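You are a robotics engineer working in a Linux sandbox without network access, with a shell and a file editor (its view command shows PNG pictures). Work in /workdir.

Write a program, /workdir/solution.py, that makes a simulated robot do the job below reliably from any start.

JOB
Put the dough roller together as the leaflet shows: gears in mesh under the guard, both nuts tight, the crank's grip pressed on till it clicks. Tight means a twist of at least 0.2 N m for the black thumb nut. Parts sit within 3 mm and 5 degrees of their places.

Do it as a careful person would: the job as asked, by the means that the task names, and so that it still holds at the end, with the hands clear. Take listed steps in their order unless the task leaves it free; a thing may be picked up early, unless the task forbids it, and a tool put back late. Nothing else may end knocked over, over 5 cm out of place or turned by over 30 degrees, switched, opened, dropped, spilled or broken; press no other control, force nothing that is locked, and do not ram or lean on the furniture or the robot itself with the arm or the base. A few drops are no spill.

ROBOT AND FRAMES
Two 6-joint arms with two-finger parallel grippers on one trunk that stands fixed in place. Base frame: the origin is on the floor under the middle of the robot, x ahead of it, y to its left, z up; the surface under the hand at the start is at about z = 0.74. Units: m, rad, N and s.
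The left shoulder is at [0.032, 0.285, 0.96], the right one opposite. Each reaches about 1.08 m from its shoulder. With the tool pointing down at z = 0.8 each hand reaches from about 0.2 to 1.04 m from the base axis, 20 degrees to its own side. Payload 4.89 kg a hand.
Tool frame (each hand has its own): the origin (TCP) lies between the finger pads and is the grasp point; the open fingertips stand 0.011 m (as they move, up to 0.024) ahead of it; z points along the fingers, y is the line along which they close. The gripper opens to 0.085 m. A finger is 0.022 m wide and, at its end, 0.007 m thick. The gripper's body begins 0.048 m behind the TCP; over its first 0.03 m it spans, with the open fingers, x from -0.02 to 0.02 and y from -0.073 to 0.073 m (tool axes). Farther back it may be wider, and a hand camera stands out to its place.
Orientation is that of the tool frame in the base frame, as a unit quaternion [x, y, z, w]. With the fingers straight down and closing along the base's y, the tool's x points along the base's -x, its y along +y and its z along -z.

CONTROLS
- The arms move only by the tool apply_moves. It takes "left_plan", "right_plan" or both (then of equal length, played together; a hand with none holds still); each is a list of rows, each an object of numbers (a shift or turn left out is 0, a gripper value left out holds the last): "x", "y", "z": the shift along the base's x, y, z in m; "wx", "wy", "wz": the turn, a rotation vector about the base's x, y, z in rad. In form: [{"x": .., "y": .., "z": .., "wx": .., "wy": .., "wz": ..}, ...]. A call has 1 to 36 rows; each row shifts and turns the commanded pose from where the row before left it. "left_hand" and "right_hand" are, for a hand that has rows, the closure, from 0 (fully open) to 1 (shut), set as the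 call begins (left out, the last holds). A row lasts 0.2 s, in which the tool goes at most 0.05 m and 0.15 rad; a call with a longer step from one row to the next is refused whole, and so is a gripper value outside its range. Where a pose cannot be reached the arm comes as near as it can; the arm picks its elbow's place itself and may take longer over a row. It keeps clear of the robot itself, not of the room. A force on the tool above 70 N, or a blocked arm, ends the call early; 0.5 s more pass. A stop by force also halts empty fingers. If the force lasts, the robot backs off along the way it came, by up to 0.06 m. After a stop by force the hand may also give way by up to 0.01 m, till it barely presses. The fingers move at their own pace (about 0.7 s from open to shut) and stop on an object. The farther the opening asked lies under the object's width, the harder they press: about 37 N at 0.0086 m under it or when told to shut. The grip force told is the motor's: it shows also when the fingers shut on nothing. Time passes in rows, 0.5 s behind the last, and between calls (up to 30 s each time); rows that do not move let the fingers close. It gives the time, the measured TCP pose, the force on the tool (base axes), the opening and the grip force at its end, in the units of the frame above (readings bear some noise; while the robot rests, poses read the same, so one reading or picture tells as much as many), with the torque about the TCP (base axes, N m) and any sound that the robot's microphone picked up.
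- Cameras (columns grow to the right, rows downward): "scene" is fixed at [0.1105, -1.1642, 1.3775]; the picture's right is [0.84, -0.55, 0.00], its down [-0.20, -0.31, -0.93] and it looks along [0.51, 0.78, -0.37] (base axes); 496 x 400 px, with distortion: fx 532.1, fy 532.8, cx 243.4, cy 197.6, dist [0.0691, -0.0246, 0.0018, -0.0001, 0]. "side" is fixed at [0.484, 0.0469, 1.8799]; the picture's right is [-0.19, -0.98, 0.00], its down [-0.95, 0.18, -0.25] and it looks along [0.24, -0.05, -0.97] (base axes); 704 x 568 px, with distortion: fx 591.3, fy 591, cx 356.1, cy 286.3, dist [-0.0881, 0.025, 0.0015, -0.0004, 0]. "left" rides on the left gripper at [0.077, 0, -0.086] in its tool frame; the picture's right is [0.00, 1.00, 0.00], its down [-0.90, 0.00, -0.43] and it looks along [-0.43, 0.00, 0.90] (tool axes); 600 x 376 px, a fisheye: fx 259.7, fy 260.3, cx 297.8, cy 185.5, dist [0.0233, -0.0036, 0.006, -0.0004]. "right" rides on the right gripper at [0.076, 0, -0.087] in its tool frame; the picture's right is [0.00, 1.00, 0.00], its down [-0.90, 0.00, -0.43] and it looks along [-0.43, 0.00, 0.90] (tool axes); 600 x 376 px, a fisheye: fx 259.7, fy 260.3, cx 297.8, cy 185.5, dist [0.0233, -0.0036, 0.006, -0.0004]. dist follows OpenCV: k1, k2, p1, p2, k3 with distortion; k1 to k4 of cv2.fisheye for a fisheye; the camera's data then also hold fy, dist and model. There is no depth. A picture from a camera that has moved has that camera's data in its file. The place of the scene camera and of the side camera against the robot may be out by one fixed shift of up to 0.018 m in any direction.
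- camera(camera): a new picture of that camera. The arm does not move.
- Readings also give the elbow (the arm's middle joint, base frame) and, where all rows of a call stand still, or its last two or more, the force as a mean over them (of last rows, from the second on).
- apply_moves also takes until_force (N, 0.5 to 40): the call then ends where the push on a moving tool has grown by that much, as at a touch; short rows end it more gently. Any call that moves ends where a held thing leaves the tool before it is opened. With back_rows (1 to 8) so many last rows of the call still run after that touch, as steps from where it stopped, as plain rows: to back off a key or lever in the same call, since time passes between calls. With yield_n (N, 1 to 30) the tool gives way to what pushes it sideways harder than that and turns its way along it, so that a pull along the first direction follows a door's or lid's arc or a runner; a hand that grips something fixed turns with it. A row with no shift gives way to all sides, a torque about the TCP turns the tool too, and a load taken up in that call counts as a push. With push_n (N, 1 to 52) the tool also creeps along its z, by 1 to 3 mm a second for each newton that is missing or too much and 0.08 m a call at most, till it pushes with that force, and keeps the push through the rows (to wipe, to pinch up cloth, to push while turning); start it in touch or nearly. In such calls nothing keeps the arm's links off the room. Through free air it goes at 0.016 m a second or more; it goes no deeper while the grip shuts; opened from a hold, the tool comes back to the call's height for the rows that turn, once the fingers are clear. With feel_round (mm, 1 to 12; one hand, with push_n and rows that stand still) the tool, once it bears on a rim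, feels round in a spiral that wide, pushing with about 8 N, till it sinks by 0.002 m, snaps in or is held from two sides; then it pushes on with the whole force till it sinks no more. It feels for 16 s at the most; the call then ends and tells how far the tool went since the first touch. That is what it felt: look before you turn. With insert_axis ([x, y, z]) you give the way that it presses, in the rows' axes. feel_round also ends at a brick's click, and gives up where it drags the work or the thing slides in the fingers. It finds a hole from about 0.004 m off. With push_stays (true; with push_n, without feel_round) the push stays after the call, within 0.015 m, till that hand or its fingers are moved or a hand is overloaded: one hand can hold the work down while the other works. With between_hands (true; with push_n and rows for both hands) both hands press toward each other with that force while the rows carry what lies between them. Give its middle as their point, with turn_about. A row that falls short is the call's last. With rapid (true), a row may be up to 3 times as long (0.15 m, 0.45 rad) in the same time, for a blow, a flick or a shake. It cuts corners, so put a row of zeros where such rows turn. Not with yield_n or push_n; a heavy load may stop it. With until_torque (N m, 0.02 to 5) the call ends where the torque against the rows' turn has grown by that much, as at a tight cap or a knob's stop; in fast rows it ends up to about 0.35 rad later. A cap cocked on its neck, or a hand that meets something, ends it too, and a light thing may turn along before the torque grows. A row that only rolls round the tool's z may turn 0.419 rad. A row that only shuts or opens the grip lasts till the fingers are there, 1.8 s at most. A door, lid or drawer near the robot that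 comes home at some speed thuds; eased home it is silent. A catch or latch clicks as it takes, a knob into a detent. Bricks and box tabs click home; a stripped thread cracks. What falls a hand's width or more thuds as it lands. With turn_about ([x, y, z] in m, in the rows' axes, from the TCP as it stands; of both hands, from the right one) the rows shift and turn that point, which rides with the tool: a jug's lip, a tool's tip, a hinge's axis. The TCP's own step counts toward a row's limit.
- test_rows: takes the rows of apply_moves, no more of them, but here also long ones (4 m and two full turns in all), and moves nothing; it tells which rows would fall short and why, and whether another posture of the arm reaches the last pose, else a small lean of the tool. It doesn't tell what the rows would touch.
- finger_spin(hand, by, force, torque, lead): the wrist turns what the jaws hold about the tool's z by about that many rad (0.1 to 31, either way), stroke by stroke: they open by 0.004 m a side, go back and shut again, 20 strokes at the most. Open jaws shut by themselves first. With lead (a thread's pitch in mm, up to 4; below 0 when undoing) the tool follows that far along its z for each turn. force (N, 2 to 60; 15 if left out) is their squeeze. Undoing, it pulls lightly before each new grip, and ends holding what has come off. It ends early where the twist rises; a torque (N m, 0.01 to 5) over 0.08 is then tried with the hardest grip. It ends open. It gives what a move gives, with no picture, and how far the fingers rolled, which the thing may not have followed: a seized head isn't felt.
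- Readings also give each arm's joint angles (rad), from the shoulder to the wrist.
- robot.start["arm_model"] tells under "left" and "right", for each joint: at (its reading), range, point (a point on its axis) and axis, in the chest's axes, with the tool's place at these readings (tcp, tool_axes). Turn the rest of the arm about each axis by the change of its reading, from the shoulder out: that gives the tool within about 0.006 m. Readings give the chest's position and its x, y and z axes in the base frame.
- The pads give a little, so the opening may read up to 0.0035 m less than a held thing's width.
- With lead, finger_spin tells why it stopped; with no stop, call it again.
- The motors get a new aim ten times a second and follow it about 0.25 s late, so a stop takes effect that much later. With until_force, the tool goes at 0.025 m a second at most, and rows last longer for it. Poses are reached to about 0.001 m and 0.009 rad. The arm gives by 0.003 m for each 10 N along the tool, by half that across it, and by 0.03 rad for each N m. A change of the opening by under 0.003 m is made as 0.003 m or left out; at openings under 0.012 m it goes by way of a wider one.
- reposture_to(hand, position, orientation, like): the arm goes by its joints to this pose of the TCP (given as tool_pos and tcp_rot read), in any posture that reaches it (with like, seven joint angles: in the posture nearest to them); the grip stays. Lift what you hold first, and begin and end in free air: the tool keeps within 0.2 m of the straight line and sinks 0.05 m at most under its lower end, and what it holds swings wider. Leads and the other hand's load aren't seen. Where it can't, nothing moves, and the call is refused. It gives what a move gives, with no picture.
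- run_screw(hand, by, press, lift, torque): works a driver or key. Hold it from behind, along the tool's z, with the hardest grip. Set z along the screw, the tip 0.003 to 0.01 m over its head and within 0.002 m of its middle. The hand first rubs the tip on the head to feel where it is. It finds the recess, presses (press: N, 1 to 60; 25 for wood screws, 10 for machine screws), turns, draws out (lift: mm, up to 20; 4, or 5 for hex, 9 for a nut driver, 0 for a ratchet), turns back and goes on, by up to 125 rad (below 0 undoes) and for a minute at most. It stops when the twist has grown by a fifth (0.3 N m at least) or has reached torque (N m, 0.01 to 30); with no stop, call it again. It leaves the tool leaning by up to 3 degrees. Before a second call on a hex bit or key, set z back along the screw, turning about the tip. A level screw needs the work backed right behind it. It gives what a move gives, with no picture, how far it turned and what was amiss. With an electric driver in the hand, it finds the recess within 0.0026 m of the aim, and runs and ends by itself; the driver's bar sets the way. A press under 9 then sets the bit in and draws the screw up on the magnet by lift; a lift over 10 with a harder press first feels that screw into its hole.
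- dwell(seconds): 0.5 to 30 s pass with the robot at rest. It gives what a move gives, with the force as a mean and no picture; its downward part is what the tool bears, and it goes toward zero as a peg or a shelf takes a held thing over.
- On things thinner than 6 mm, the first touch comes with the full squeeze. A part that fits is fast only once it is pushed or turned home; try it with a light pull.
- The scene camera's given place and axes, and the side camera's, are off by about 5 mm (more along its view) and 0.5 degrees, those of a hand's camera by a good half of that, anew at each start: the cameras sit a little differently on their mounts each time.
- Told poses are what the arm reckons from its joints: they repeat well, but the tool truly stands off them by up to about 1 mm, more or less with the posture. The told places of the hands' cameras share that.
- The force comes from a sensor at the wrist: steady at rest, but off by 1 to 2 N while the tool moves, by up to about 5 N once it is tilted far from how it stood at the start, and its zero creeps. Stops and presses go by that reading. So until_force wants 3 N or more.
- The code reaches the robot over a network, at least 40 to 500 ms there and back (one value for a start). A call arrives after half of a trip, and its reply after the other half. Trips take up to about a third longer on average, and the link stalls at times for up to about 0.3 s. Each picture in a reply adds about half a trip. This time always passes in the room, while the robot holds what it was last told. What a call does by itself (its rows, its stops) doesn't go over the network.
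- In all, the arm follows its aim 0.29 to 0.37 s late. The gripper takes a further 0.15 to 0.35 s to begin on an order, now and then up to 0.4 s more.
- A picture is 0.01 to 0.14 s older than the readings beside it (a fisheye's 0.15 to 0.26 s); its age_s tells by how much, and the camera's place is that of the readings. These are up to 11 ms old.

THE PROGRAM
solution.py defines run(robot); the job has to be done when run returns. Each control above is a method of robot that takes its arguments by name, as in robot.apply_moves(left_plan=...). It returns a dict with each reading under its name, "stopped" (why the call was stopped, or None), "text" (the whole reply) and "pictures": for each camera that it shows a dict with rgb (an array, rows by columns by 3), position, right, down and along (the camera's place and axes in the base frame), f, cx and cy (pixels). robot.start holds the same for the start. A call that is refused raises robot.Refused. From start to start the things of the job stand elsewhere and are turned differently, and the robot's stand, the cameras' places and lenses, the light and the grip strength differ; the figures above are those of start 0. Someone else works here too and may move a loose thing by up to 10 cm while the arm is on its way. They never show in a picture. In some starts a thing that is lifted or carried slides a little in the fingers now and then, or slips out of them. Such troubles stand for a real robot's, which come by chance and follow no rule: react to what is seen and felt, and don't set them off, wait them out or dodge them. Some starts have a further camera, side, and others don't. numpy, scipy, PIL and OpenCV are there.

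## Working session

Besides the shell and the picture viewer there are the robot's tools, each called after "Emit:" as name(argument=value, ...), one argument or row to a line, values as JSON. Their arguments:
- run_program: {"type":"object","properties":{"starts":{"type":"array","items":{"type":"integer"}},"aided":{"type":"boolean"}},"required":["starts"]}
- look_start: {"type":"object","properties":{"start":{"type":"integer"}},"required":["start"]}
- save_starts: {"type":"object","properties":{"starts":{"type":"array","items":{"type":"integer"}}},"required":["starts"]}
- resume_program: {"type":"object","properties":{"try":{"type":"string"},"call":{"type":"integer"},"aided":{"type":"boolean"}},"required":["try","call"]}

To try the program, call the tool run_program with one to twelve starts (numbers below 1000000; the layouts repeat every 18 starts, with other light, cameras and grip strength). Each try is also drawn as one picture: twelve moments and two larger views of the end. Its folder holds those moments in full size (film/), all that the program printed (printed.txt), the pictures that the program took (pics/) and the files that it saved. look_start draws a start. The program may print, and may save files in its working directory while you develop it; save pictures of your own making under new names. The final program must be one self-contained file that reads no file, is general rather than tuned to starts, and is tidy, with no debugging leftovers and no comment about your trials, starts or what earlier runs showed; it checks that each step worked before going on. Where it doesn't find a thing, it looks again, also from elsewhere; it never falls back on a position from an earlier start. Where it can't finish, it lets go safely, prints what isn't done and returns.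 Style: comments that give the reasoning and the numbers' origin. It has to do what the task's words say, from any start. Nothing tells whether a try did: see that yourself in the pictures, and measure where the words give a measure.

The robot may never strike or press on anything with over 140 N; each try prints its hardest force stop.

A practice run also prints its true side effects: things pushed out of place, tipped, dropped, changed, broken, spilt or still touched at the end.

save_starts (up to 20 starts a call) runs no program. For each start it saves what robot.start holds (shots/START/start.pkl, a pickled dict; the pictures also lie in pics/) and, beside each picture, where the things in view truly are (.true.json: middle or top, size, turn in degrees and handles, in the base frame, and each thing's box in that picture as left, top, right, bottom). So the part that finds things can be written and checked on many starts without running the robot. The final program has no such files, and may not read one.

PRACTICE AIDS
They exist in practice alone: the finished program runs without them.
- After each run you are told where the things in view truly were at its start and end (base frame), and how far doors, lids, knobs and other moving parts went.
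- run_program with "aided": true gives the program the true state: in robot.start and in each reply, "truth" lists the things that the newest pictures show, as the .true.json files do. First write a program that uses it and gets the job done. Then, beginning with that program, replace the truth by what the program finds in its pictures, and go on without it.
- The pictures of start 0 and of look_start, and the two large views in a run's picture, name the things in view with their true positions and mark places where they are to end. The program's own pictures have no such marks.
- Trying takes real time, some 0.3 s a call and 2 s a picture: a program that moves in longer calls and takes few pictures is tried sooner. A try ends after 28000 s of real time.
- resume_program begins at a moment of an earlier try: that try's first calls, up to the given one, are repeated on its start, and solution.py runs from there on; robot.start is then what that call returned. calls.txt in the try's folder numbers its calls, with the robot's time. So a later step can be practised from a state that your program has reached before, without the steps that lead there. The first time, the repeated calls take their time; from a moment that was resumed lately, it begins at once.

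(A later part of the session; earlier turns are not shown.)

```bash
cd /workdir; dev/build.sh; wc solution.py; awk 'length>120' solution.py | head; grep -nE "DBG|\bL\(|open\(|pickle|truth|start [0-9]|trial|earlier run" solution.py | head; grep -v "#DBG" src/a_base.py src/h_arms.py src/k_mover.py -h
```

```text
  3251  21546 175580 solution.py
"""Puts the dough roller together in the order of its leaflet.

The hands' cameras do all the seeing. A survey finds the parts by their outlines and colours, and
pictures of the frame from many sides measure how each camera sits on its hand. From then on each
part is measured just before it is taken, and again in the hand, in one picture with the place it
goes to, so that the errors of arm and camera cancel. Every fit is felt going in and looked at
afterwards; a part that was moved, slid or fell is looked for anew and taken again.
"""

import contextlib
import functools
import itertools

import cv2
import numpy as np
from scipy import ndimage
from scipy.spatial import ConvexHull
from scipy.spatial.transform import Rotation

MM = 0.001
EX, EY, EZ = np.eye(3)
HANDS = ("left", "right")
OTHER = {"left": "right", "right": "left"}
# The height of the table's top, from the robot's description.
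FLOOR = 0.74


class Setback(Exception):
    """A step went wrong in a way that a fresh look and another attempt may mend."""

    # How many of a step's attempts this uses up.
    weight = 1


class Missing(Setback):
    """A thing was looked for everywhere, and from several sides, in vain."""

    weight = 4


# ---------------------------------------------------------------------------------------------
# Poses: 4 x 4 matrices, in metres. Where it says so, a function takes stacks of them as well.
# ---------------------------------------------------------------------------------------------

def unit(v):
    v = np.asarray(v, float)
    return v / (np.linalg.norm(v, axis=-1, keepdims=True) + 1e-12)


def pose(rotation=None, position=(0, 0, 0)):
    T = np.eye(4)
    if rotation is not None:
        T[:3, :3] = rotation
    T[:3, 3] = position
    return T


def shift(x=0.0, y=0.0, z=0.0):
    return pose(None, (x, y, z))


def at(x, y, z):
    """A shift that is given in mm."""
    return shift(x * MM, y * MM, z * MM)


def turn(axis, degrees):
    return pose(cv2.Rodrigues(np.radians(degrees) * np.asarray(axis, float))[0])


def inverse(T):
    return pose(T[:3, :3].T, -T[:3, :3].T @ T[:3, 3])


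def apply(T, points):
    return np.asarray(points, float) @ T[:3, :3].T + T[:3, 3]


def moved(T, by):
    """T, or a stack, shifted in the outer axes."""
    T = T.copy()
    T[..., :3, 3] += by
    return T


def twisted(T, twist):
    """T shifted by twist[:3] and turned about its own origin by twist[3:], in the outer axes."""
    return pose(cv2.Rodrigues(np.array(twist[3:], float))[0] @ T[:3, :3], T[:3, 3] + twist[:3])


def twist_between(A, B):
    return np.r_[B[:3, 3] - A[:3, 3], Rotation.from_matrix(B[:3, :3] @ A[:3, :3].T).as_rotvec()]


def gap_between(A, B):
    """Distance (m) and angle (degrees) between two poses."""
    twist = twist_between(A, B)
    return np.linalg.norm(twist[:3]), np.degrees(np.linalg.norm(twist[3:]))


def line_between(A, B, step, swing=0.14):
    """Evenly spaced poses after A up to B, at most step (m) and swing (rad) apart."""
    twist = twist_between(A, B)
    count = int(max(np.linalg.norm(twist[:3]) / step, np.linalg.norm(twist[3:]) / swing)) + 1
    return [twisted(A, twist * (k + 1) / count) for k in range(count)]


def axes_from(z, y):
    """The rotation with this z axis whose y axis lies nearest to the given one."""
    z = unit(z)
    x = unit(np.cross(y, z))
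    return np.stack([x, np.cross(z, x), z], 1)


def levelled(T):
    """T turned by the least angle that makes its z axis point straight up."""
    return twisted(T, np.r_[0, 0, 0, np.cross(T[:3, 2], EZ)])


def grounded(T):
    """T levelled, and with its origin on the table."""
    return moved(levelled(T), (FLOOR - T[2, 3]) * EZ)


# ---------------------------------------------------------------------------------------------
# Talking to the robot
# ---------------------------------------------------------------------------------------------

class Arms:
    """Moves the hands through absolute poses, and keeps the latest readings."""

    ROWS_PER_CALL = 36

    def __init__(self, robot):
        self.robot, self.reading = robot, robot.start
        self.aim = {hand: self.tool(hand) for hand in HANDS}
        self.sounds = []
        # How each camera sits on its hand as told (a mean, as single readings are rounded),
        # and the correction to that, which calibrate() measures.
        self.told_mounts = {hand: [] for hand in HANDS}
        self.mounts = {hand: np.eye(4) for hand in HANDS}

    def tool(self, hand):
        return pose(Rotation.from_quat(self.reading[hand + "_tcp_rot"]).as_matrix(), self.reading[hand + "_tool_pos"])

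    def joints(self, hand):
        q = joints_for(hand, self.tool(hand))
        return q if np.isfinite(q).all() else np.delete(self.reading[hand + "_joint angles"], 2)

    def opening(self, hand):
        return self.reading[hand + "_grip_width"]

    def force(self, hand):
        return np.array(self.reading[hand + "_wrist_force"])

    def call(self, control, hands, **arguments):
        """Runs a control that moves these hands; tells why it stopped, or None."""
        try:
            self.reading = getattr(self.robot, control)(**arguments)
        except self.robot.Refused as refusal:
            raise Setback(f"the robot refused: {refusal}") from refusal
        if self.reading.get("heard"):
            self.sounds.append(str(self.reading["heard"]))
        for hand in hands:
            # A stop, and any control that steers by itself, leaves the aim at the measured pose.
            if self.reading["stopped"] or control != "apply_moves":
                self.aim[hand] = self.tool(hand)
        return self.reading["stopped"]

    def follow(self, paths, rest=2, **options):
        """Plays a list of poses for each hand, then rests so many rows, as the arm runs late."""
        paths = {hand: [*path, *[path[-1]] * rest] for hand, path in paths.items()}
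        for first in range(0, max(map(len, paths.values())), self.ROWS_PER_CALL):
            plans, ends = {}, {}
            for hand, path in paths.items():
                part = [self.aim[hand], *path[first:first + self.ROWS_PER_CALL]]
                plans[hand + "_plan"] = [dict(zip(("x", "y", "z", "wx", "wy", "wz"), map(float, twist_between(a, b))))
                                         for a, b in zip(part, part[1:])]
                ends[hand] = part[-1]
            stopped = self.call("apply_moves", paths, **plans, **options)
            if stopped:
                return stopped
            self.aim.update(ends)
            if any(self._fell_short(hand, 0.008) for hand in paths):
                self.aim.update({hand: self.tool(hand) for hand in paths})
                return "the arm fell short of a pose"
        # Rows are relative, so a smaller miss would stay for all later moves.
        self.aim.update({hand: self.tool(hand) for hand in paths if self._fell_short(hand, 0.003)})
        return None

    def _fell_short(self, hand, by):
        """A row out of reach ends a call without a word, and the robot goes on from where it has got to.
        An arm that presses on something is off its aim too, but only because it gives: at 2 N to the mm or more."""
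        distance, angle = gap_between(self.tool(hand), self.aim[hand])
        return (distance > by or angle > 3) and np.linalg.norm(self.force(hand)) < 2 * by / MM

    def slide(self, hand, goal, step=0.025, **options):
        return self.follow({hand: line_between(self.aim[hand], goal, step)}, **options)

    def settle(self, hand, goal, lever=0.0):
        """Reaches goal as exactly as the arm can, for a point that far ahead of the TCP.

        The arm ignores errors under 1 mm and 0.009 rad, but follows a larger step well. So the
        goal is approached from just beyond those bounds, and what is still missing is added."""
        aside = goal @ shift(z=-3 * MM) @ turn(EZ, 1.5)
        for _ in range(3):
            stopped = self.follow({hand: [*line_between(self.aim[hand], aside, 0.02), goal]})
            if stopped:
                return stopped
            miss = twist_between(goal, self.tool(hand))
            if np.linalg.norm(miss[:3] + np.cross(miss[3:], lever * goal[:3, 2])) < 0.45 * MM:
                break
            self.aim[hand] = self.tool(hand)
        return None

    def open_to(self, hand, width):
        """Sets the opening, and waits for the fingers, which may begin up to 0.75 s late."""
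        if abs(width - self.opening(hand)) > 3 * MM:
            closure = float(np.clip(1 - width / FULL_OPENING, 0, 1))
            self.follow({hand: [self.aim[hand]]}, rest=4, **{hand + "_hand": closure})

    def look(self, hand, known):
        picture = self.robot.camera(camera=hand)["pictures"][hand]
        view = View(hand, picture, self.mounts, opening=self.opening(hand), known=known)
        self.told_mounts[hand].append(twist_between(CAMERA_ON_TOOL, inverse(self.tool(hand)) @ view.told))
        view.tool = view.told @ inverse(twisted(CAMERA_ON_TOOL, np.median(self.told_mounts[hand], 0)))
        return view


# ---------------------------------------------------------------------------------------------
# Getting about
# ---------------------------------------------------------------------------------------------

# An idle arm waits folded at its own side, out of the other one's way.
PARKED = joints_for("right", shift(0.3, -0.62, 1.2) @ DOWN)


def raised(q, angle):
    """The posture with the shoulder drawn back and the tool's direction kept."""
    return q - angle * np.array([0, 1, 0, 1, 0, 0])


def joint_line(hand, a, b, step, swing):
    """Postures after a up to b, so close that the tool goes at most step (m) and swing (rad)."""
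    count = 2
    while True:
        postures = np.linspace(a, b, count + 1)
        tools = tool_at(hand, postures)
        steps = np.linalg.norm(np.diff(tools[:, :3, 3], axis=0), axis=1)
        cosines = (np.einsum("nij,nij->n", tools[1:, :3, :3], tools[:-1, :3, :3]) - 1) / 2
        excess = max(steps.max() / step, np.arccos(min(1, cosines.min())) / swing)
        if excess <= 1:
            return postures[1:]
        count = int(count * excess) + 1


@functools.lru_cache
def viewpoints(distance, elevations):
    """Tool poses whose camera sees the origin 12 degrees above the picture's middle, past the fingers."""
    return np.array([turn(EZ, azimuth) @ turn(EY, 90 + elevation) @ shift(z=-distance) @ turn(EZ, roll)
                     @ turn(EX, -12) @ inverse(CAMERA_ON_TOOL) for elevation in elevations
                     for azimuth in range(0, 360, 30) for roll in range(0, 360, 30)])


class Trip:
    """Finds a free way between two postures: the postures after start, up to the goal, or None."""

    # Long ways are gone this high over the table: above the guard, the tallest loose part,
    # in case somebody has put it elsewhere.
    HEIGHT = 0.16
    # A load is kept lower where there is room, so that it neither falls hard nor rolls far if it
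    # slips. It gets a wider berth there, as it may have swung in the fingers.
    LOAD_HEIGHTS = 0.05, 0.075, 0.1, 0.125
    MARGIN, LOAD_MARGIN = 0.012, 0.025

    def __init__(self, hand, goal, spheres, obstacles, start):
        """The spheres cover the hand and its load."""
        self.hand, self.start, self.goal, self.spheres, self.obstacles = hand, start, goal, spheres, obstacles

    def _room(self, postures):
        # Work on a part may have left the arm a little beyond the joint ranges that plans keep to.
        within = np.clip(postures, JOINT_LOW + 1e-3, JOINT_HIGH - 1e-3)
        return min(self.obstacles.clearance(placed(tool_at(self.hand, postures), self.spheres)),
                   self.obstacles.arm_clearance(self.hand, within))

    def _height(self, a, b=None):
        """The least height of hand and load over the table, in a posture or on the way to another."""
        postures = a if b is None else np.linspace(a, b, 12)
        return placed(tool_at(self.hand, postures), self.spheres)[..., 2].min() - 0.004 - FLOOR

    def _clear(self, a, b, margin=MARGIN):
        # Near an end that is itself close to something, it is enough not to come closer.
        gap = min([1] + [self._room(end) for end in (a, b) if end is self.start or end is self.goal])
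        margin = min(margin, 0.8 * gap, gap - 0.5 * MM)
        postures = joint_line(self.hand, a, b, 0.015, 0.1)
        return all(self._room(part) > margin for part in np.array_split(postures, len(postures) // 8 + 1))

    def _shifted(self, q, by):
        return joints_for(self.hand, moved(tool_at(self.hand, q), by))

    def _aloft(self, q, extra, straight):
        """A posture at the height for long ways: straight up if that is asked and in reach, else swung up."""
        above = self._shifted(q, EZ * (max(0, self.HEIGHT - self._height(q)) + 0.4 * extra))
        if straight and np.isfinite(strain(above)):
            return above
        enough = (angle for angle in np.arange(0, 0.9, 0.03) if self._height(raised(q, angle)) > self.HEIGHT)
        return raised(q, next(enough, 0.9) + extra)

    def low_start(self, off_frame):
        """The postures for a load's first stretch: straight toward the goal and low, for as far as there is room.
        One that has to rise anyway does so before it is over the frame, out of which it would be hard to get."""
        if self._height(self.start) > self.LOAD_HEIGHTS[-1]:
            return []
        way, tools = [self.start], tool_at(self.hand, np.array([self.start, self.goal]))
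        stations = [self.start, *joint_line(self.hand, self.start, self.goal, 0.05, 0.4)]
        spots = np.linspace(*tools[:, :3, 3], len(stations))
        if self._height(self.goal) > self.LOAD_HEIGHTS[-1]:
            spots = itertools.takewhile(lambda spot: off_frame(spot) > 0.06, spots)
        for q, spot in zip(stations, spots):
            onto_line = (spot - tool_at(self.hand, q)[:3, 3]) * (1, 1, 0)
            for height in self.LOAD_HEIGHTS:
                low = self._shifted(q, onto_line + (height - self._height(q)) * EZ)
                if (np.isfinite(strain(low)) and np.abs(low - q).max() < 1.5
                        and self._room(low) > self.LOAD_MARGIN and self._clear(way[-1], low, self.LOAD_MARGIN)):
                    way.append(low)
                    break
            else:
                break
        return way[1:]

    def direct_way(self):
        twist = twist_between(*tool_at(self.hand, np.array([self.start, self.goal])))
        short = np.linalg.norm(twist[:2]) < 0.06 and np.linalg.norm(twist[3:]) < 0.52
        if (short or self._height(self.start, self.goal) > self.HEIGHT) and self._clear(self.start, self.goal):
            return [self.goal]

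    def high_way(self):
        """Ways grow from both ends until two of them can be joined: first simply higher and higher,
        then with ever wider detours."""
        random, trees = np.random.default_rng(0), ([[self.start]], [[self.goal]])
        for attempt, (own, other) in itertools.product(range(250), (trees, trees[::-1])):
            spread = max(0, attempt - 11) / 250 * np.array([0.6, 0.6, 0.9, 0.9, 0.9, 1.5])
            way = own[random.integers(len(own)) if attempt > 40 and attempt % 2 else 0]
            via = self._aloft(way[-1], 0.08 * (attempt % 6), attempt % 12 < 6) + spread * random.normal(size=6)
            if np.isfinite(strain(via)) and self._height(via) > self.HEIGHT - 0.01 and self._clear(way[-1], via):
                own.append(way + [via])
                for back in other[1:][-2:]:
                    if self._height(via, back[-1]) > self.HEIGHT - 0.01 and self._clear(via, back[-1]):
                        whole = own[-1] + back[::-1]
                        return whole[1:] if own is trees[0] else whole[-2::-1]


class Mover:
    """Takes the arms from pose to pose without touching anything."""

    def __init__(self, arms, world):
        self.arms, self.world = arms, world
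        # For each hand, None or the thing that it holds and that thing's pose in the tool frame.
        self.loads = {hand: None for hand in HANDS}
        # The tool poses at which something went wrong: the next attempt had better be different.
        self.troubles = []

    def wariness(self, tools):
        """A cost for each of the tool poses: 2 for every trouble within some 3 cm and 15 degrees of it."""
        costs = np.zeros(tools.shape[:-2])
        for T in self.troubles:
            cosines = ((tools[..., :3, :3] * T[:3, :3]).sum((-1, -2)) - 1) / 2
            costs += 2 * np.exp(20 * (cosines - 1) - ((tools[..., :3, 3] - T[:3, 3]) ** 2).sum(-1) / 0.04 ** 2)
        return costs

    def obstacles(self, hand, *without, other_at=None):
        """What this hand has to spare; the other arm counts where it is, or in the postures given."""
        held = [load[0] for load in self.loads.values() if load]
        other = OTHER[hand]
        other_arm = stout_spheres(other, self.arms.joints(other) if other_at is None else other_at).reshape(-1, 4)
        return Obstacles(self.world.items(*held, *without) + self.world.unseen, other_arm)

    def _spheres(self, hand):
        spheres = hand_spheres(self.arms.opening(hand))
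        if self.loads[hand]:
            thing, in_hand = self.loads[hand]
            spheres = np.r_[spheres, placed(in_hand, thing.kind.spheres)]
        return spheres

    def route(self, hand, goal):
        """The way to the joints goal as legs, each a list of postures, after which the arm pauses."""
        trip = functools.partial(Trip, hand, goal, self._spheres(hand), self.obstacles(hand))
        start = self.arms.joints(hand)
        low = trip(start).low_start(self.world.off_frame) if self.loads[hand] and not trip(start).direct_way() else []
        for legs in [[low[:1], low[1:]]] * (len(low) > 2) + [[]]:
            rest = trip(low[-1] if legs else start)
            way = rest.direct_way() or rest.high_way()
            if way:
                return legs + [[q] for q in way]
        self.troubles.append(tool_at(hand, goal))
        raise Setback("there is no free way for the arm")

    def go(self, hand, goal, alone=True):
        """Brings the tool to goal; the other arm makes room first, unless it is wanted where it is."""
        if alone:
            self.park(OTHER[hand])
        joints = joints_for(hand, goal)
        if not np.isfinite(strain(joints)):
            raise Setback("a pose is out of reach")
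        # Rows stay under the robot's limits of 0.05 m and 0.15 rad; loads are carried more slowly.
        step = 0.028 if self.loads[hand] else 0.047
        path, last = line_between(self.arms.aim[hand], self.arms.tool(hand), step), self.arms.joints(hand)
        for leg in self.route(hand, joints):
            for posture in leg:
                if np.abs(posture - last).max() > 1e-3:
                    path += list(tool_at(hand, joint_line(hand, last, posture, step, 0.135)))
                last = posture
            # The arm runs late, and would cut the corner.
            path.append(path[-1])
        stopped = self.arms.follow({hand: path + [goal]}, rest=1)
        if stopped:
            self.troubles.append(goal)
            raise Setback(stopped)

    def park(self, hand):
        if np.abs(self.arms.joints(hand) - PARKED).max() > 0.05:
            self.go(hand, tool_at(hand, PARKED), alone=False)

    def gripper(self, hand):
        return gripper_shape(self.arms.opening(hand)), self.arms.tool(hand)

    def look(self, hand):
        if self.loads[hand]:
            thing, in_hand = self.loads[hand]
            thing.pose = self.arms.tool(hand) @ in_hand
        return self.arms.look(hand, self.world.items())

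    def look_at(self, points, distance, elevations, hands=HANDS, unlike=(), through=(), beside=None):
        """An empty hand's picture of one or more points from that far, if possible from other sides than the
        views in unlike. The things in through may stand in the line of sight. The other arm is parked
        first, unless beside holds the postures that it is at work in."""
        points = np.reshape(points, (-1, 3))
        target, lowest = points.mean(0), FLOOR + Trip.HEIGHT * (1 if beside is None else 0.5)
        tools = moved(viewpoints(distance, elevations), target)
        cameras = tools @ CAMERA_ON_TOOL
        costs, postures = [], []
        for hand in hands:
            postures.append(joints_for(hand, tools))
            cost = strain(postures[-1]) + 0.15 * np.nan_to_num(np.abs(postures[-1] - self.arms.joints(hand))).sum(1)
            cost += 5 * np.linalg.norm(apply(MIRROR[hand], ARM_BASE) - target)
            for view in unlike:
                same_side = unit(cameras[:, :3, 3] - target) @ unit(view.camera[:3, 3] - target)
                same_roll = cameras[:, :3, 0] @ view.camera[:3, 0]
                cost += 3 * np.exp(4 * (same_side - 1)) + 1.5 * np.exp(1.5 * (same_roll - 1))
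            costs.append(cost + 1.5 * (1 + tools[:, 2, 2]) + self.wariness(tools))
        blockers = self.world.items(*through) + ([] if beside is None else [self.gripper(OTHER[hands[0]])])
        obstacles = [self.obstacles(hand, other_at=PARKED if beside is None else beside) for hand in hands]

        def shown(eye):
            """The share of the points that show from there. A single point has to do so by a margin."""
            return 1 - np.mean(np.any([np.zeros(len(points))] + [
                shape.hides(apply(inverse(T), eye), apply(inverse(T), points), 0.005 if len(points) == 1 else 0.001)
                for shape, T in blockers], 0))

        for k, n in zip(*np.unravel_index(np.argsort(costs, axis=None), np.shape(costs))):
            if not np.isfinite(costs[k][n]):
                break
            hand, spheres = hands[k], placed(tools[n], hand_spheres(FULL_OPENING))
            if (spheres[:, 2].min() > lowest
                    and min(obstacles[k].clearance(spheres), obstacles[k].arm_clearance(hand, postures[k][n])) > 0.03
                    and shown(cameras[n, :3, 3]) > 0.4):
                self.go(hand, tools[n], alone=beside is None)
                self.arms.open_to(hand, FULL_OPENING)
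                return self.look(hand)
        if distance < 0.5:
            return self.look_at(points, distance + 0.06, elevations, hands, unlike, through, beside)
        if beside is None and through is not self.world.things:
            # Something that lies deep between others shows at least in part from right above.
            return self.look_at(points, 0.26, (70, 85), HANDS, unlike, self.world.things)
        raise Setback("no camera can be brought to look there")
```

```bash
cd /workdir; grep -v "#DBG" src/n_hands.py src/j_world.py -h
```

```text
# ---------------------------------------------------------------------------------------------
# Taking parts and setting them down
# ---------------------------------------------------------------------------------------------

class Handler:
    """Takes parts, sets them down on free spots, and turns them over there where that is needed."""

    # The lightest touch that the wrist's sensor tells from its own error in motion.
    TOUCH = 5.0

    def __init__(self, arms, world, mover, eyes):
        self.arms, self.world, self.mover, self.eyes = arms, world, mover, eyes
        # For each hand, the number of the grasp that it last took.
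        self.grasps = {}
        # For each hand, a list of the stop at which it last took something; empty if that had fallen there.
        self.origins = {}
        # For each push on a part so far, where its middle was and the way that it was pushed.
        self.pushes = []

    def guarded(self, hand, goal, step=0.005, force=TOUCH + 2):
        """A straight move that expects to meet nothing."""
        stopped = self.arms.slide(hand, goal, step, until_force=force)
        if stopped:
            raise Setback(stopped)

    def free_stops(self, thing, keep_out=()):
        """Stops for a thing on the few best free spots of the table, lying and turned every way."""
        world, kind, rests = self.world, thing.kind, thing.kind.rests
        items = world.items(thing)
        x, y = np.meshgrid(*(np.arange(low, high, 0.02) for low, high in zip(*world.AREA)))
        spots = np.c_[x.ravel(), y.ravel(), np.full(x.size, FLOOR)]
        spots = spots[world.inland(spots) > 0.6 * kind.shape.radius]
        room = np.min([shape.distance(apply(inverse(T), spots + height * EZ))
                       for shape, T in [*items, *keep_out] for height in (0.004, 0.025)], 0)
        room -= np.linalg.norm(np.ptp(apply(rests[0], kind.shape.corners), axis=0)[:2]) / 2
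        # Good spots leave room for a leaning hand, and lie where both arms reach with ease.
        tools = moved(np.tile(DOWN, (len(spots), 1, 1)), spots + 0.05 * EZ)
        reach = sum(np.minimum(strain(joints_for(hand, tools)), 1.5) for hand in HANDS)
        costs = np.where(room > 0.012, reach - 40 * np.minimum(room, 0.09)
                         + 3 * np.linalg.norm(spots[:, :2] - (0.55, 0), axis=1), np.inf)
        stops = []
        for _ in range(4):
            spot = spots[costs.argmin()]
            if np.isfinite(costs.min()):
                for rest in rests:
                    poses = []
                    for T in (shift(*spot) @ S @ rest for S in spun(EZ, 12)):
                        poses += [] if any(kind.alike(T, other) for other in poses) else [T]
                    stops += [Stop(kind, T, items).shun(self.mover.wariness) for T in poses]
            costs[np.linalg.norm(spots - spot, axis=1) < 0.12] = np.inf
        return stops

    def plan(self, thing, start, goal):
        """The first carry of the best chain from start to the goal, or None."""
        _, chain = best_chain(start.shun(self.mover.wariness), goal.shun(self.mover.wariness),
                              lambda _: self.free_stops(thing))
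        return chain[0] if chain else None

    def grab(self, hand, thing, j, play, alone=True):
        """Closes the hand on a thing with its grasp j, after a last look at it from just before."""
        arms, back = self.arms, shift(z=-Stop.RUN_IN)
        grasp, width = thing.kind.grasps[j], thing.kind.widths[j]
        if alone:
            self.mover.park(OTHER[hand])
        arms.open_to(hand, min(width + 2 * play, FULL_OPENING))
        self.mover.go(hand, thing.pose @ grasp @ back, alone)
        view, planned = self.mover.look(hand), thing.pose
        if thing is self.world.frame or thing.seat is not None:
            self.eyes.locate_frame(view)
        elif not self.eyes.measure(thing, [view], 3) or gap_between(thing.pose, planned)[1] > 25:
            self.mover.troubles.append(planned @ grasp)
            raise Setback(f"the {thing.kind.name} is not where it was")
        tool = thing.pose @ grasp
        try:
            self.guarded(hand, tool @ back)
            self.guarded(hand, tool)
            arms.open_to(hand, 0)
            if not self._spans(hand, thing.kind.spans[j]) or arms.opening(hand) > width + 2 * MM:
                raise Setback(f"the hand has not got the {thing.kind.name}")
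        except Setback:
            self.mover.troubles.append(tool)
            self.withdraw(hand, width + 2 * play)
            raise

    def withdraw(self, hand, opening):
        """Opens the hand and draws it back along its fingers."""
        self.mover.loads[hand] = None
        self.arms.open_to(hand, min(opening, FULL_OPENING))
        self.arms.slide(hand, self.arms.aim[hand] @ shift(z=-Stop.RUN_IN), 0.012)

    def take(self, thing, start, h, j):
        hand, kind = HANDS[h], thing.kind
        variant, play = start.choice(h, j)
        self.world.move(thing, variant)
        self.grab(hand, thing, j, play)
        # The fingers centre and square the part; along their pads it stays as far off as the arm was.
        x, _, z = (inverse(thing.pose @ kind.grasps[j]) @ self.arms.tool(hand))[:3, 3]
        self.mover.loads[hand] = thing, shift(-x, 0, -z) @ inverse(kind.grasps[j])
        self.grasps[hand], self.origins[hand] = j, [] if thing.fallen else [start]
        thing.fallen, tool = False, self.arms.aim[hand]
        try:
            for by in start.way[::-1]:
                # The heaviest part weighs 5 N, and that counts as a push.
                self.guarded(hand, moved(tool, by), force=20)
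        except Setback:
            if self.keeps(hand):
                # It has caught or turned in the fingers: it goes back, to be taken in another way.
                self.mover.troubles.append(tool)
                self.arms.slide(hand, tool, 0.005, until_force=self.TOUCH + 2)
                self.release(hand, play)
            raise

    def release(self, hand, play):
        thing, in_hand = self.mover.loads[hand]
        thing.pose = self.arms.tool(hand) @ in_hand
        self.withdraw(hand, thing.kind.widths[self.grasps[hand]] + 2 * play)

    def set_down(self, hand, stop):
        thing, in_hand = self.mover.loads[hand]
        T, play = stop.choice(HANDS.index(hand), self.grasps[hand])
        self.mover.go(hand, moved(T, stop.way[0]) @ inverse(in_hand))
        with contextlib.suppress(Setback):
            self.eyes.locate_held(hand, self.mover.look(hand))
        tool = T @ inverse(self.mover.loads[hand][1])
        for by in stop.way:
            self.guarded(hand, moved(tool, by))
        self.arms.slide(hand, moved(tool, -0.004 * EZ), 0.0025, until_force=self.TOUCH)
        thing.fallen = not self.holds(hand)
        if not self.keeps(hand):
            raise Setback(f"the {thing.kind.name} has slipped")
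        self.release(hand, play)
        thing.pose = T

    def set_aside(self, thing, keep_out):
        """Puts a part that is in the way on a free spot; tells whether there was one that it could be taken to."""
        self.eyes.inspect(thing)
        start = taking_stop(thing, self.world.items(thing)).shun(self.mover.wariness)
        _, chain = plan_carries(start, self.free_stops(thing, keep_out) or [start])
        if not chain or chain[0][1] is start:
            return False
        _, stop, h, j = chain[0]
        self.take(thing, start, h, j)
        self.set_down(HANDS[h], stop)
        self.eyes.inspect(thing)
        return True

    def _nudges(self, thing):
        """The ways to push a part that the hand has room for: cost, hand, the tool's start and its shift."""
        world, kind, items = self.world, thing.kind, self.world.items(thing)
        obstacles = Obstacles(items)
        for side in sideways(thing, items):
            ahead, way = unit(side), side + Touch.SHORT * MM * unit(side)
            first = pose(axes_from(EZ, np.cross(EZ, ahead)), (*thing.middle[:2], kind.footing(thing.pose)))
            tips = Touch(list(nudging_tips(apply(inverse(first), thing.points))))
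            if not len(tips.grasps):
                continue
            cost, chain = plan_carries(Stop(tips, first, world.items(), ()).shun(self.mover.wariness),
                                       [Stop(tips, moved(first, way), items, [-way])])
            if chain and world.inland(thing.middle + side) > min(0.03, world.inland(thing.middle)):
                # It should end where it can be taken, or at least with more room over it.
                cost += min(Stop(kind, moved(thing.pose, side), items).cheapest()[0], 12)
                cost -= 100 * obstacles.clearance(np.r_[thing.middle + side + 0.09 * EZ, 0.05])
                # A push that has left it where it was is not worth much again.
                cost += 6 * sum(np.linalg.norm(middle - thing.middle) < 0.015 and pushed @ ahead > 0.7
                                for middle, pushed in self.pushes)
                yield cost, HANDS[chain[0][2]], first @ tips.grasps[chain[0][3]], way

    def nudge(self, thing):
        """Pushes a part that the fingers cannot get round to a more open spot, with the shut fingertips."""
        _, hand, tool, way = min(self._nudges(thing), key=lambda nudge: nudge[0], default=(None,) * 4)
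        if hand is None:
            raise Setback(f"no hand can get at the {thing.kind.name}")
        self.mover.park(OTHER[hand])
        self.arms.open_to(hand, 0)
        self.mover.go(hand, tool @ shift(z=-Stop.RUN_IN))
        self.mover.troubles.append(tool)
        self.pushes.append((thing.middle, unit(way)))
        try:
            self.guarded(hand, tool)
            self.arms.slide(hand, moved(tool, way), 0.004, until_force=self.TOUCH + 3)
            thing.pose, thing.fallen = moved(thing.pose, (self.arms.tool(hand) - tool)[:3, 3]), True
            self.arms.slide(hand, tool, 0.008)
        finally:
            self.withdraw(hand, 0)

    def _spans(self, hand, width):
        """Whether the fingers are on something that wide. The pads give by up to 3.5 mm."""
        return bool(self.arms.opening(hand) > max(width - 4.5 * MM, width / 2))

    def holds(self, hand):
        """Whether the hand has a load, and still has it as it took it."""
        load = self.mover.loads[hand]
        slipped = "left the tool" in str(self.arms.reading["stopped"])
        return bool(load) and not slipped and self._spans(hand, load[0].kind.spans[self.grasps[hand]])

    def keeps(self, hand):
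        """Whether the hand has a load in any way: one that has slid may be caught again by a narrower part."""
        if self.mover.loads[hand] and not self.holds(hand):
            # The fingers may still be closing.
            self.arms.follow({hand: [self.arms.aim[hand]]}, rest=5)
        return bool(self.mover.loads[hand]) and self.arms.opening(hand) > 2 * MM

    def _resting_stops(self, hand):
        """The stops at which the held part can be let go: where it was taken, then the best free ones."""
        thing, h, j = self.mover.loads[hand][0], HANDS.index(hand), self.grasps[hand]
        origins = self.origins[hand] if self.holds(hand) else []
        for stop in origins + sorted(self.free_stops(thing), key=lambda stop: stop.best[h, j]):
            while np.isfinite(stop.best[h, j]) and not stop.settled(h, j):
                pass
            if np.isfinite(stop.best[h, j]):
                yield stop

    def empty_hands(self):
        """After a setback: sets down what is still held, and notes what has fallen."""
        for hand in HANDS:
            for stop in itertools.islice(self._resting_stops(hand), 4) if self.keeps(hand) else ():
                with contextlib.suppress(Setback):
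                    self.set_down(hand, stop)
                if not self.keeps(hand):
                    break
            if self.keeps(hand):
                raise Setback(f"the {self.mover.loads[hand][0].kind.name} cannot be set down")
            if self.mover.loads[hand]:
                thing, in_hand = self.mover.loads[hand]
                thing.pose, thing.fallen, self.mover.loads[hand] = self.arms.tool(hand) @ in_hand, True, None
                thing.pose = self.world.dropped(thing)

    def let_go(self, hand):
        """The last resort: lowers the held part right where it is until something bears it."""
        height = self.arms.aim[hand][2, 3] - FLOOR
        self.arms.slide(hand, moved(self.arms.aim[hand], -height * EZ), 0.004, until_force=self.TOUCH)
        self.release(hand, Stop.PLAYS[0])


# ---------------------------------------------------------------------------------------------
# What is where
# ---------------------------------------------------------------------------------------------

class Thing:
    def __init__(self, kind, T, quality=1.0, lead=0.0):
        """quality and lead are what refine() made of the views that showed it."""
        self.kind, self.pose, self.quality, self.lead = kind, T, quality, lead
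        # Its pose in the frame's axes, once it has been fitted.
        self.seat = None
        # Whether it has fallen, and so may lie askew.
        self.fallen = False

    @property
    def middle(self):
        return apply(self.pose, self.kind.shape.middle)

    @property
    def points(self):
        """Some points on its surface and inside it."""
        return apply(self.pose, np.r_[self.kind.spheres[:, :3], self.kind.patches[0][1]])


class World:
    """The things on the table, as last seen."""

    # Where things are looked for, from (x, y) to (x, y): a little more than the arms can reach.
    AREA = (0.15, -0.8), (1.25, 0.85)

    def __init__(self):
        self.kinds, self.things = Kinds(), []
        # Until the leaflet, the tallest thing, is found, it may be anywhere beyond the shoulders.
        self.unseen = [(Shape([box(290, 1300, -1000, 1000, 0, 275)], step=500), shift(z=FLOOR))]
        # The lines (normal and offset) round that part of the table on which things were seen to stand.
        self.bounds = None

    def all(self, kind):
        return [thing for thing in self.things if thing.kind is kind]

    @property
    def frame(self):
        return self.all(self.kinds.frame)[0]

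    @property
    def fitted(self):
        return [thing for thing in self.things if thing.seat is not None]

    @property
    def loose(self):
        return [thing for thing in self.things if thing.seat is None and thing.kind not in self.kinds.fixtures]

    def items(self, *without):
        return [(thing.kind.shape, thing.pose) for thing in self.things if thing not in without]

    def move(self, thing, T):
        """Notes a new pose; the frame takes along what is fitted to it."""
        thing.pose = T
        if thing.kind is self.kinds.frame:
            for part in self.fitted:
                part.pose = T @ part.seat
        elif thing.seat is not None:
            thing.seat = inverse(self.frame.pose) @ T

    def mark_bounds(self):
        corners = np.concatenate([apply(T, shape.corners) for shape, T in self.items()])
        self.bounds = ConvexHull(corners[:, :2]).equations

    def inland(self, points):
        """How far points lie within the bounds."""
        return -(points[..., :2] @ self.bounds[:, :2].T + self.bounds[:, 2]).max(-1)

    def off_frame(self, point):
        """The level distance of a point from the frame's base."""
        middle, half = self.frame.kind.shape.boxes[0]
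        return np.linalg.norm(np.maximum(np.abs(apply(inverse(self.frame.pose), point) - middle) - half, 0)[:2])

    def ground(self, points, without):
        """The height over the table of the frame's base or the board that lies at each point, else 0."""
        heights = np.zeros(len(points))
        for thing in self.things:
            if thing.kind in (self.kinds.frame, self.kinds.rack, self.kinds.board) and thing not in without:
                middle, half = thing.kind.shape.boxes[0]
                heights[(np.abs(apply(inverse(thing.pose), points) - middle) < half)[:, :2].all(1)] = 2 * half[2]
        return heights

    def dropped(self, thing):
        """The pose at which a thing would first meet something if it sank straight down."""
        points, others = apply(thing.pose, thing.kind.spheres[:, :3]), self.items(thing)
        for down in np.arange(2 * MM, 1, 2 * MM):
            # Fits are tight, so a graze does not count.
            if sunk(points - down * EZ, others) > 1.5 * MM:
                break
        return moved(thing.pose, (2 * MM - down) * EZ)

    def search(self, kind, overhead, rests, count, without=(), hints=(), fallen=False):
        """Things of this kind that are not yet known, as the views show them, the best first."""
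        others, off = self.items(*without), 12 if kind.shape.radius > 0.2 else 8
        girth = np.ptp(kind.shape.corners, axis=0).min()
        lifts, tilts = [0], [np.zeros(3)]
        if fallen:
            # What has fallen may lie or lean on the flat things, or have stayed up on the machine.
            lifts += [0.012, 0.024] + [kind.footing(T) - FLOOR - sag for T in hints for sag in (0, 0.02)
                                       if kind.footing(T) > FLOOR + 0.05]
            tilts += [min(0.45, 0.014 / kind.shape.radius) * axis for axis in (EX, -EX, EY, -EY)]

        def supported(points, rest):
            return points + EZ * self.ground(points, without)[:, None] * (kind.footing(rest) < MM)

        def free(points):
            gaps = [shape.distance(apply(inverse(T), points)) for shape, T in others]
            return np.min(gaps + [np.ones(len(points))], 0) > 0.3 * girth

        proposals = []
        for lift in lifts:
            found = [(score, pose(T[:3, :3], supported(T[None, :3, 3], rest)[0])) for rest in shift(z=lift) @ rests
                     for score, T in overhead.proposals(kind, rest, count, lambda at: free(supported(at, rest)))]
            proposals += sorted(found, key=lambda proposal: -proposal[0])[:count // 2 if lift else count]
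        proposals += [(proposals[0][0] if proposals else 1.0, T) for T in hints]
        ranked, middle = [], shift(*kind.shape.middle)
        for score, T in proposals:
            views = best_views(kind, T, overhead.views, others, 5)
            for tilt in tilts if views else ():
                start = twisted(T @ middle, np.r_[0, 0, 0, tilt]) @ inverse(middle)
                thing = Thing(kind, *refine(kind, start, views, others, off, rests, 6 if fallen else 0.15))
                # What is nearly hidden would be borne out by any one edge.
                thing.quality *= ramp(max(view.share_shown(kind.shape, thing.pose, others) for view in views), 0.2, 0.4)
                # A pose deep within the table or another thing only borrows that one's edges.
                thing.quality *= ramp(sunk(thing.points, others), 11 * MM, 7 * MM)
                ranked.append((thing.quality * np.sqrt(score), thing))
        # A fit may end on a better find, or on a part of the same look that is known already.
        rollers = self.kinds.drive, self.kinds.top
        things, twins = [], [thing for thing in self.things if thing not in without
                             and thing.kind in (rollers if kind in rollers else (kind,))]
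        for _, thing in sorted(ranked, key=lambda pair: -pair[0]):
            if all(np.linalg.norm(thing.middle - other.middle) > max(0.02, 0.8 * girth) for other in things + twins):
                things.append(thing)
        return things
```

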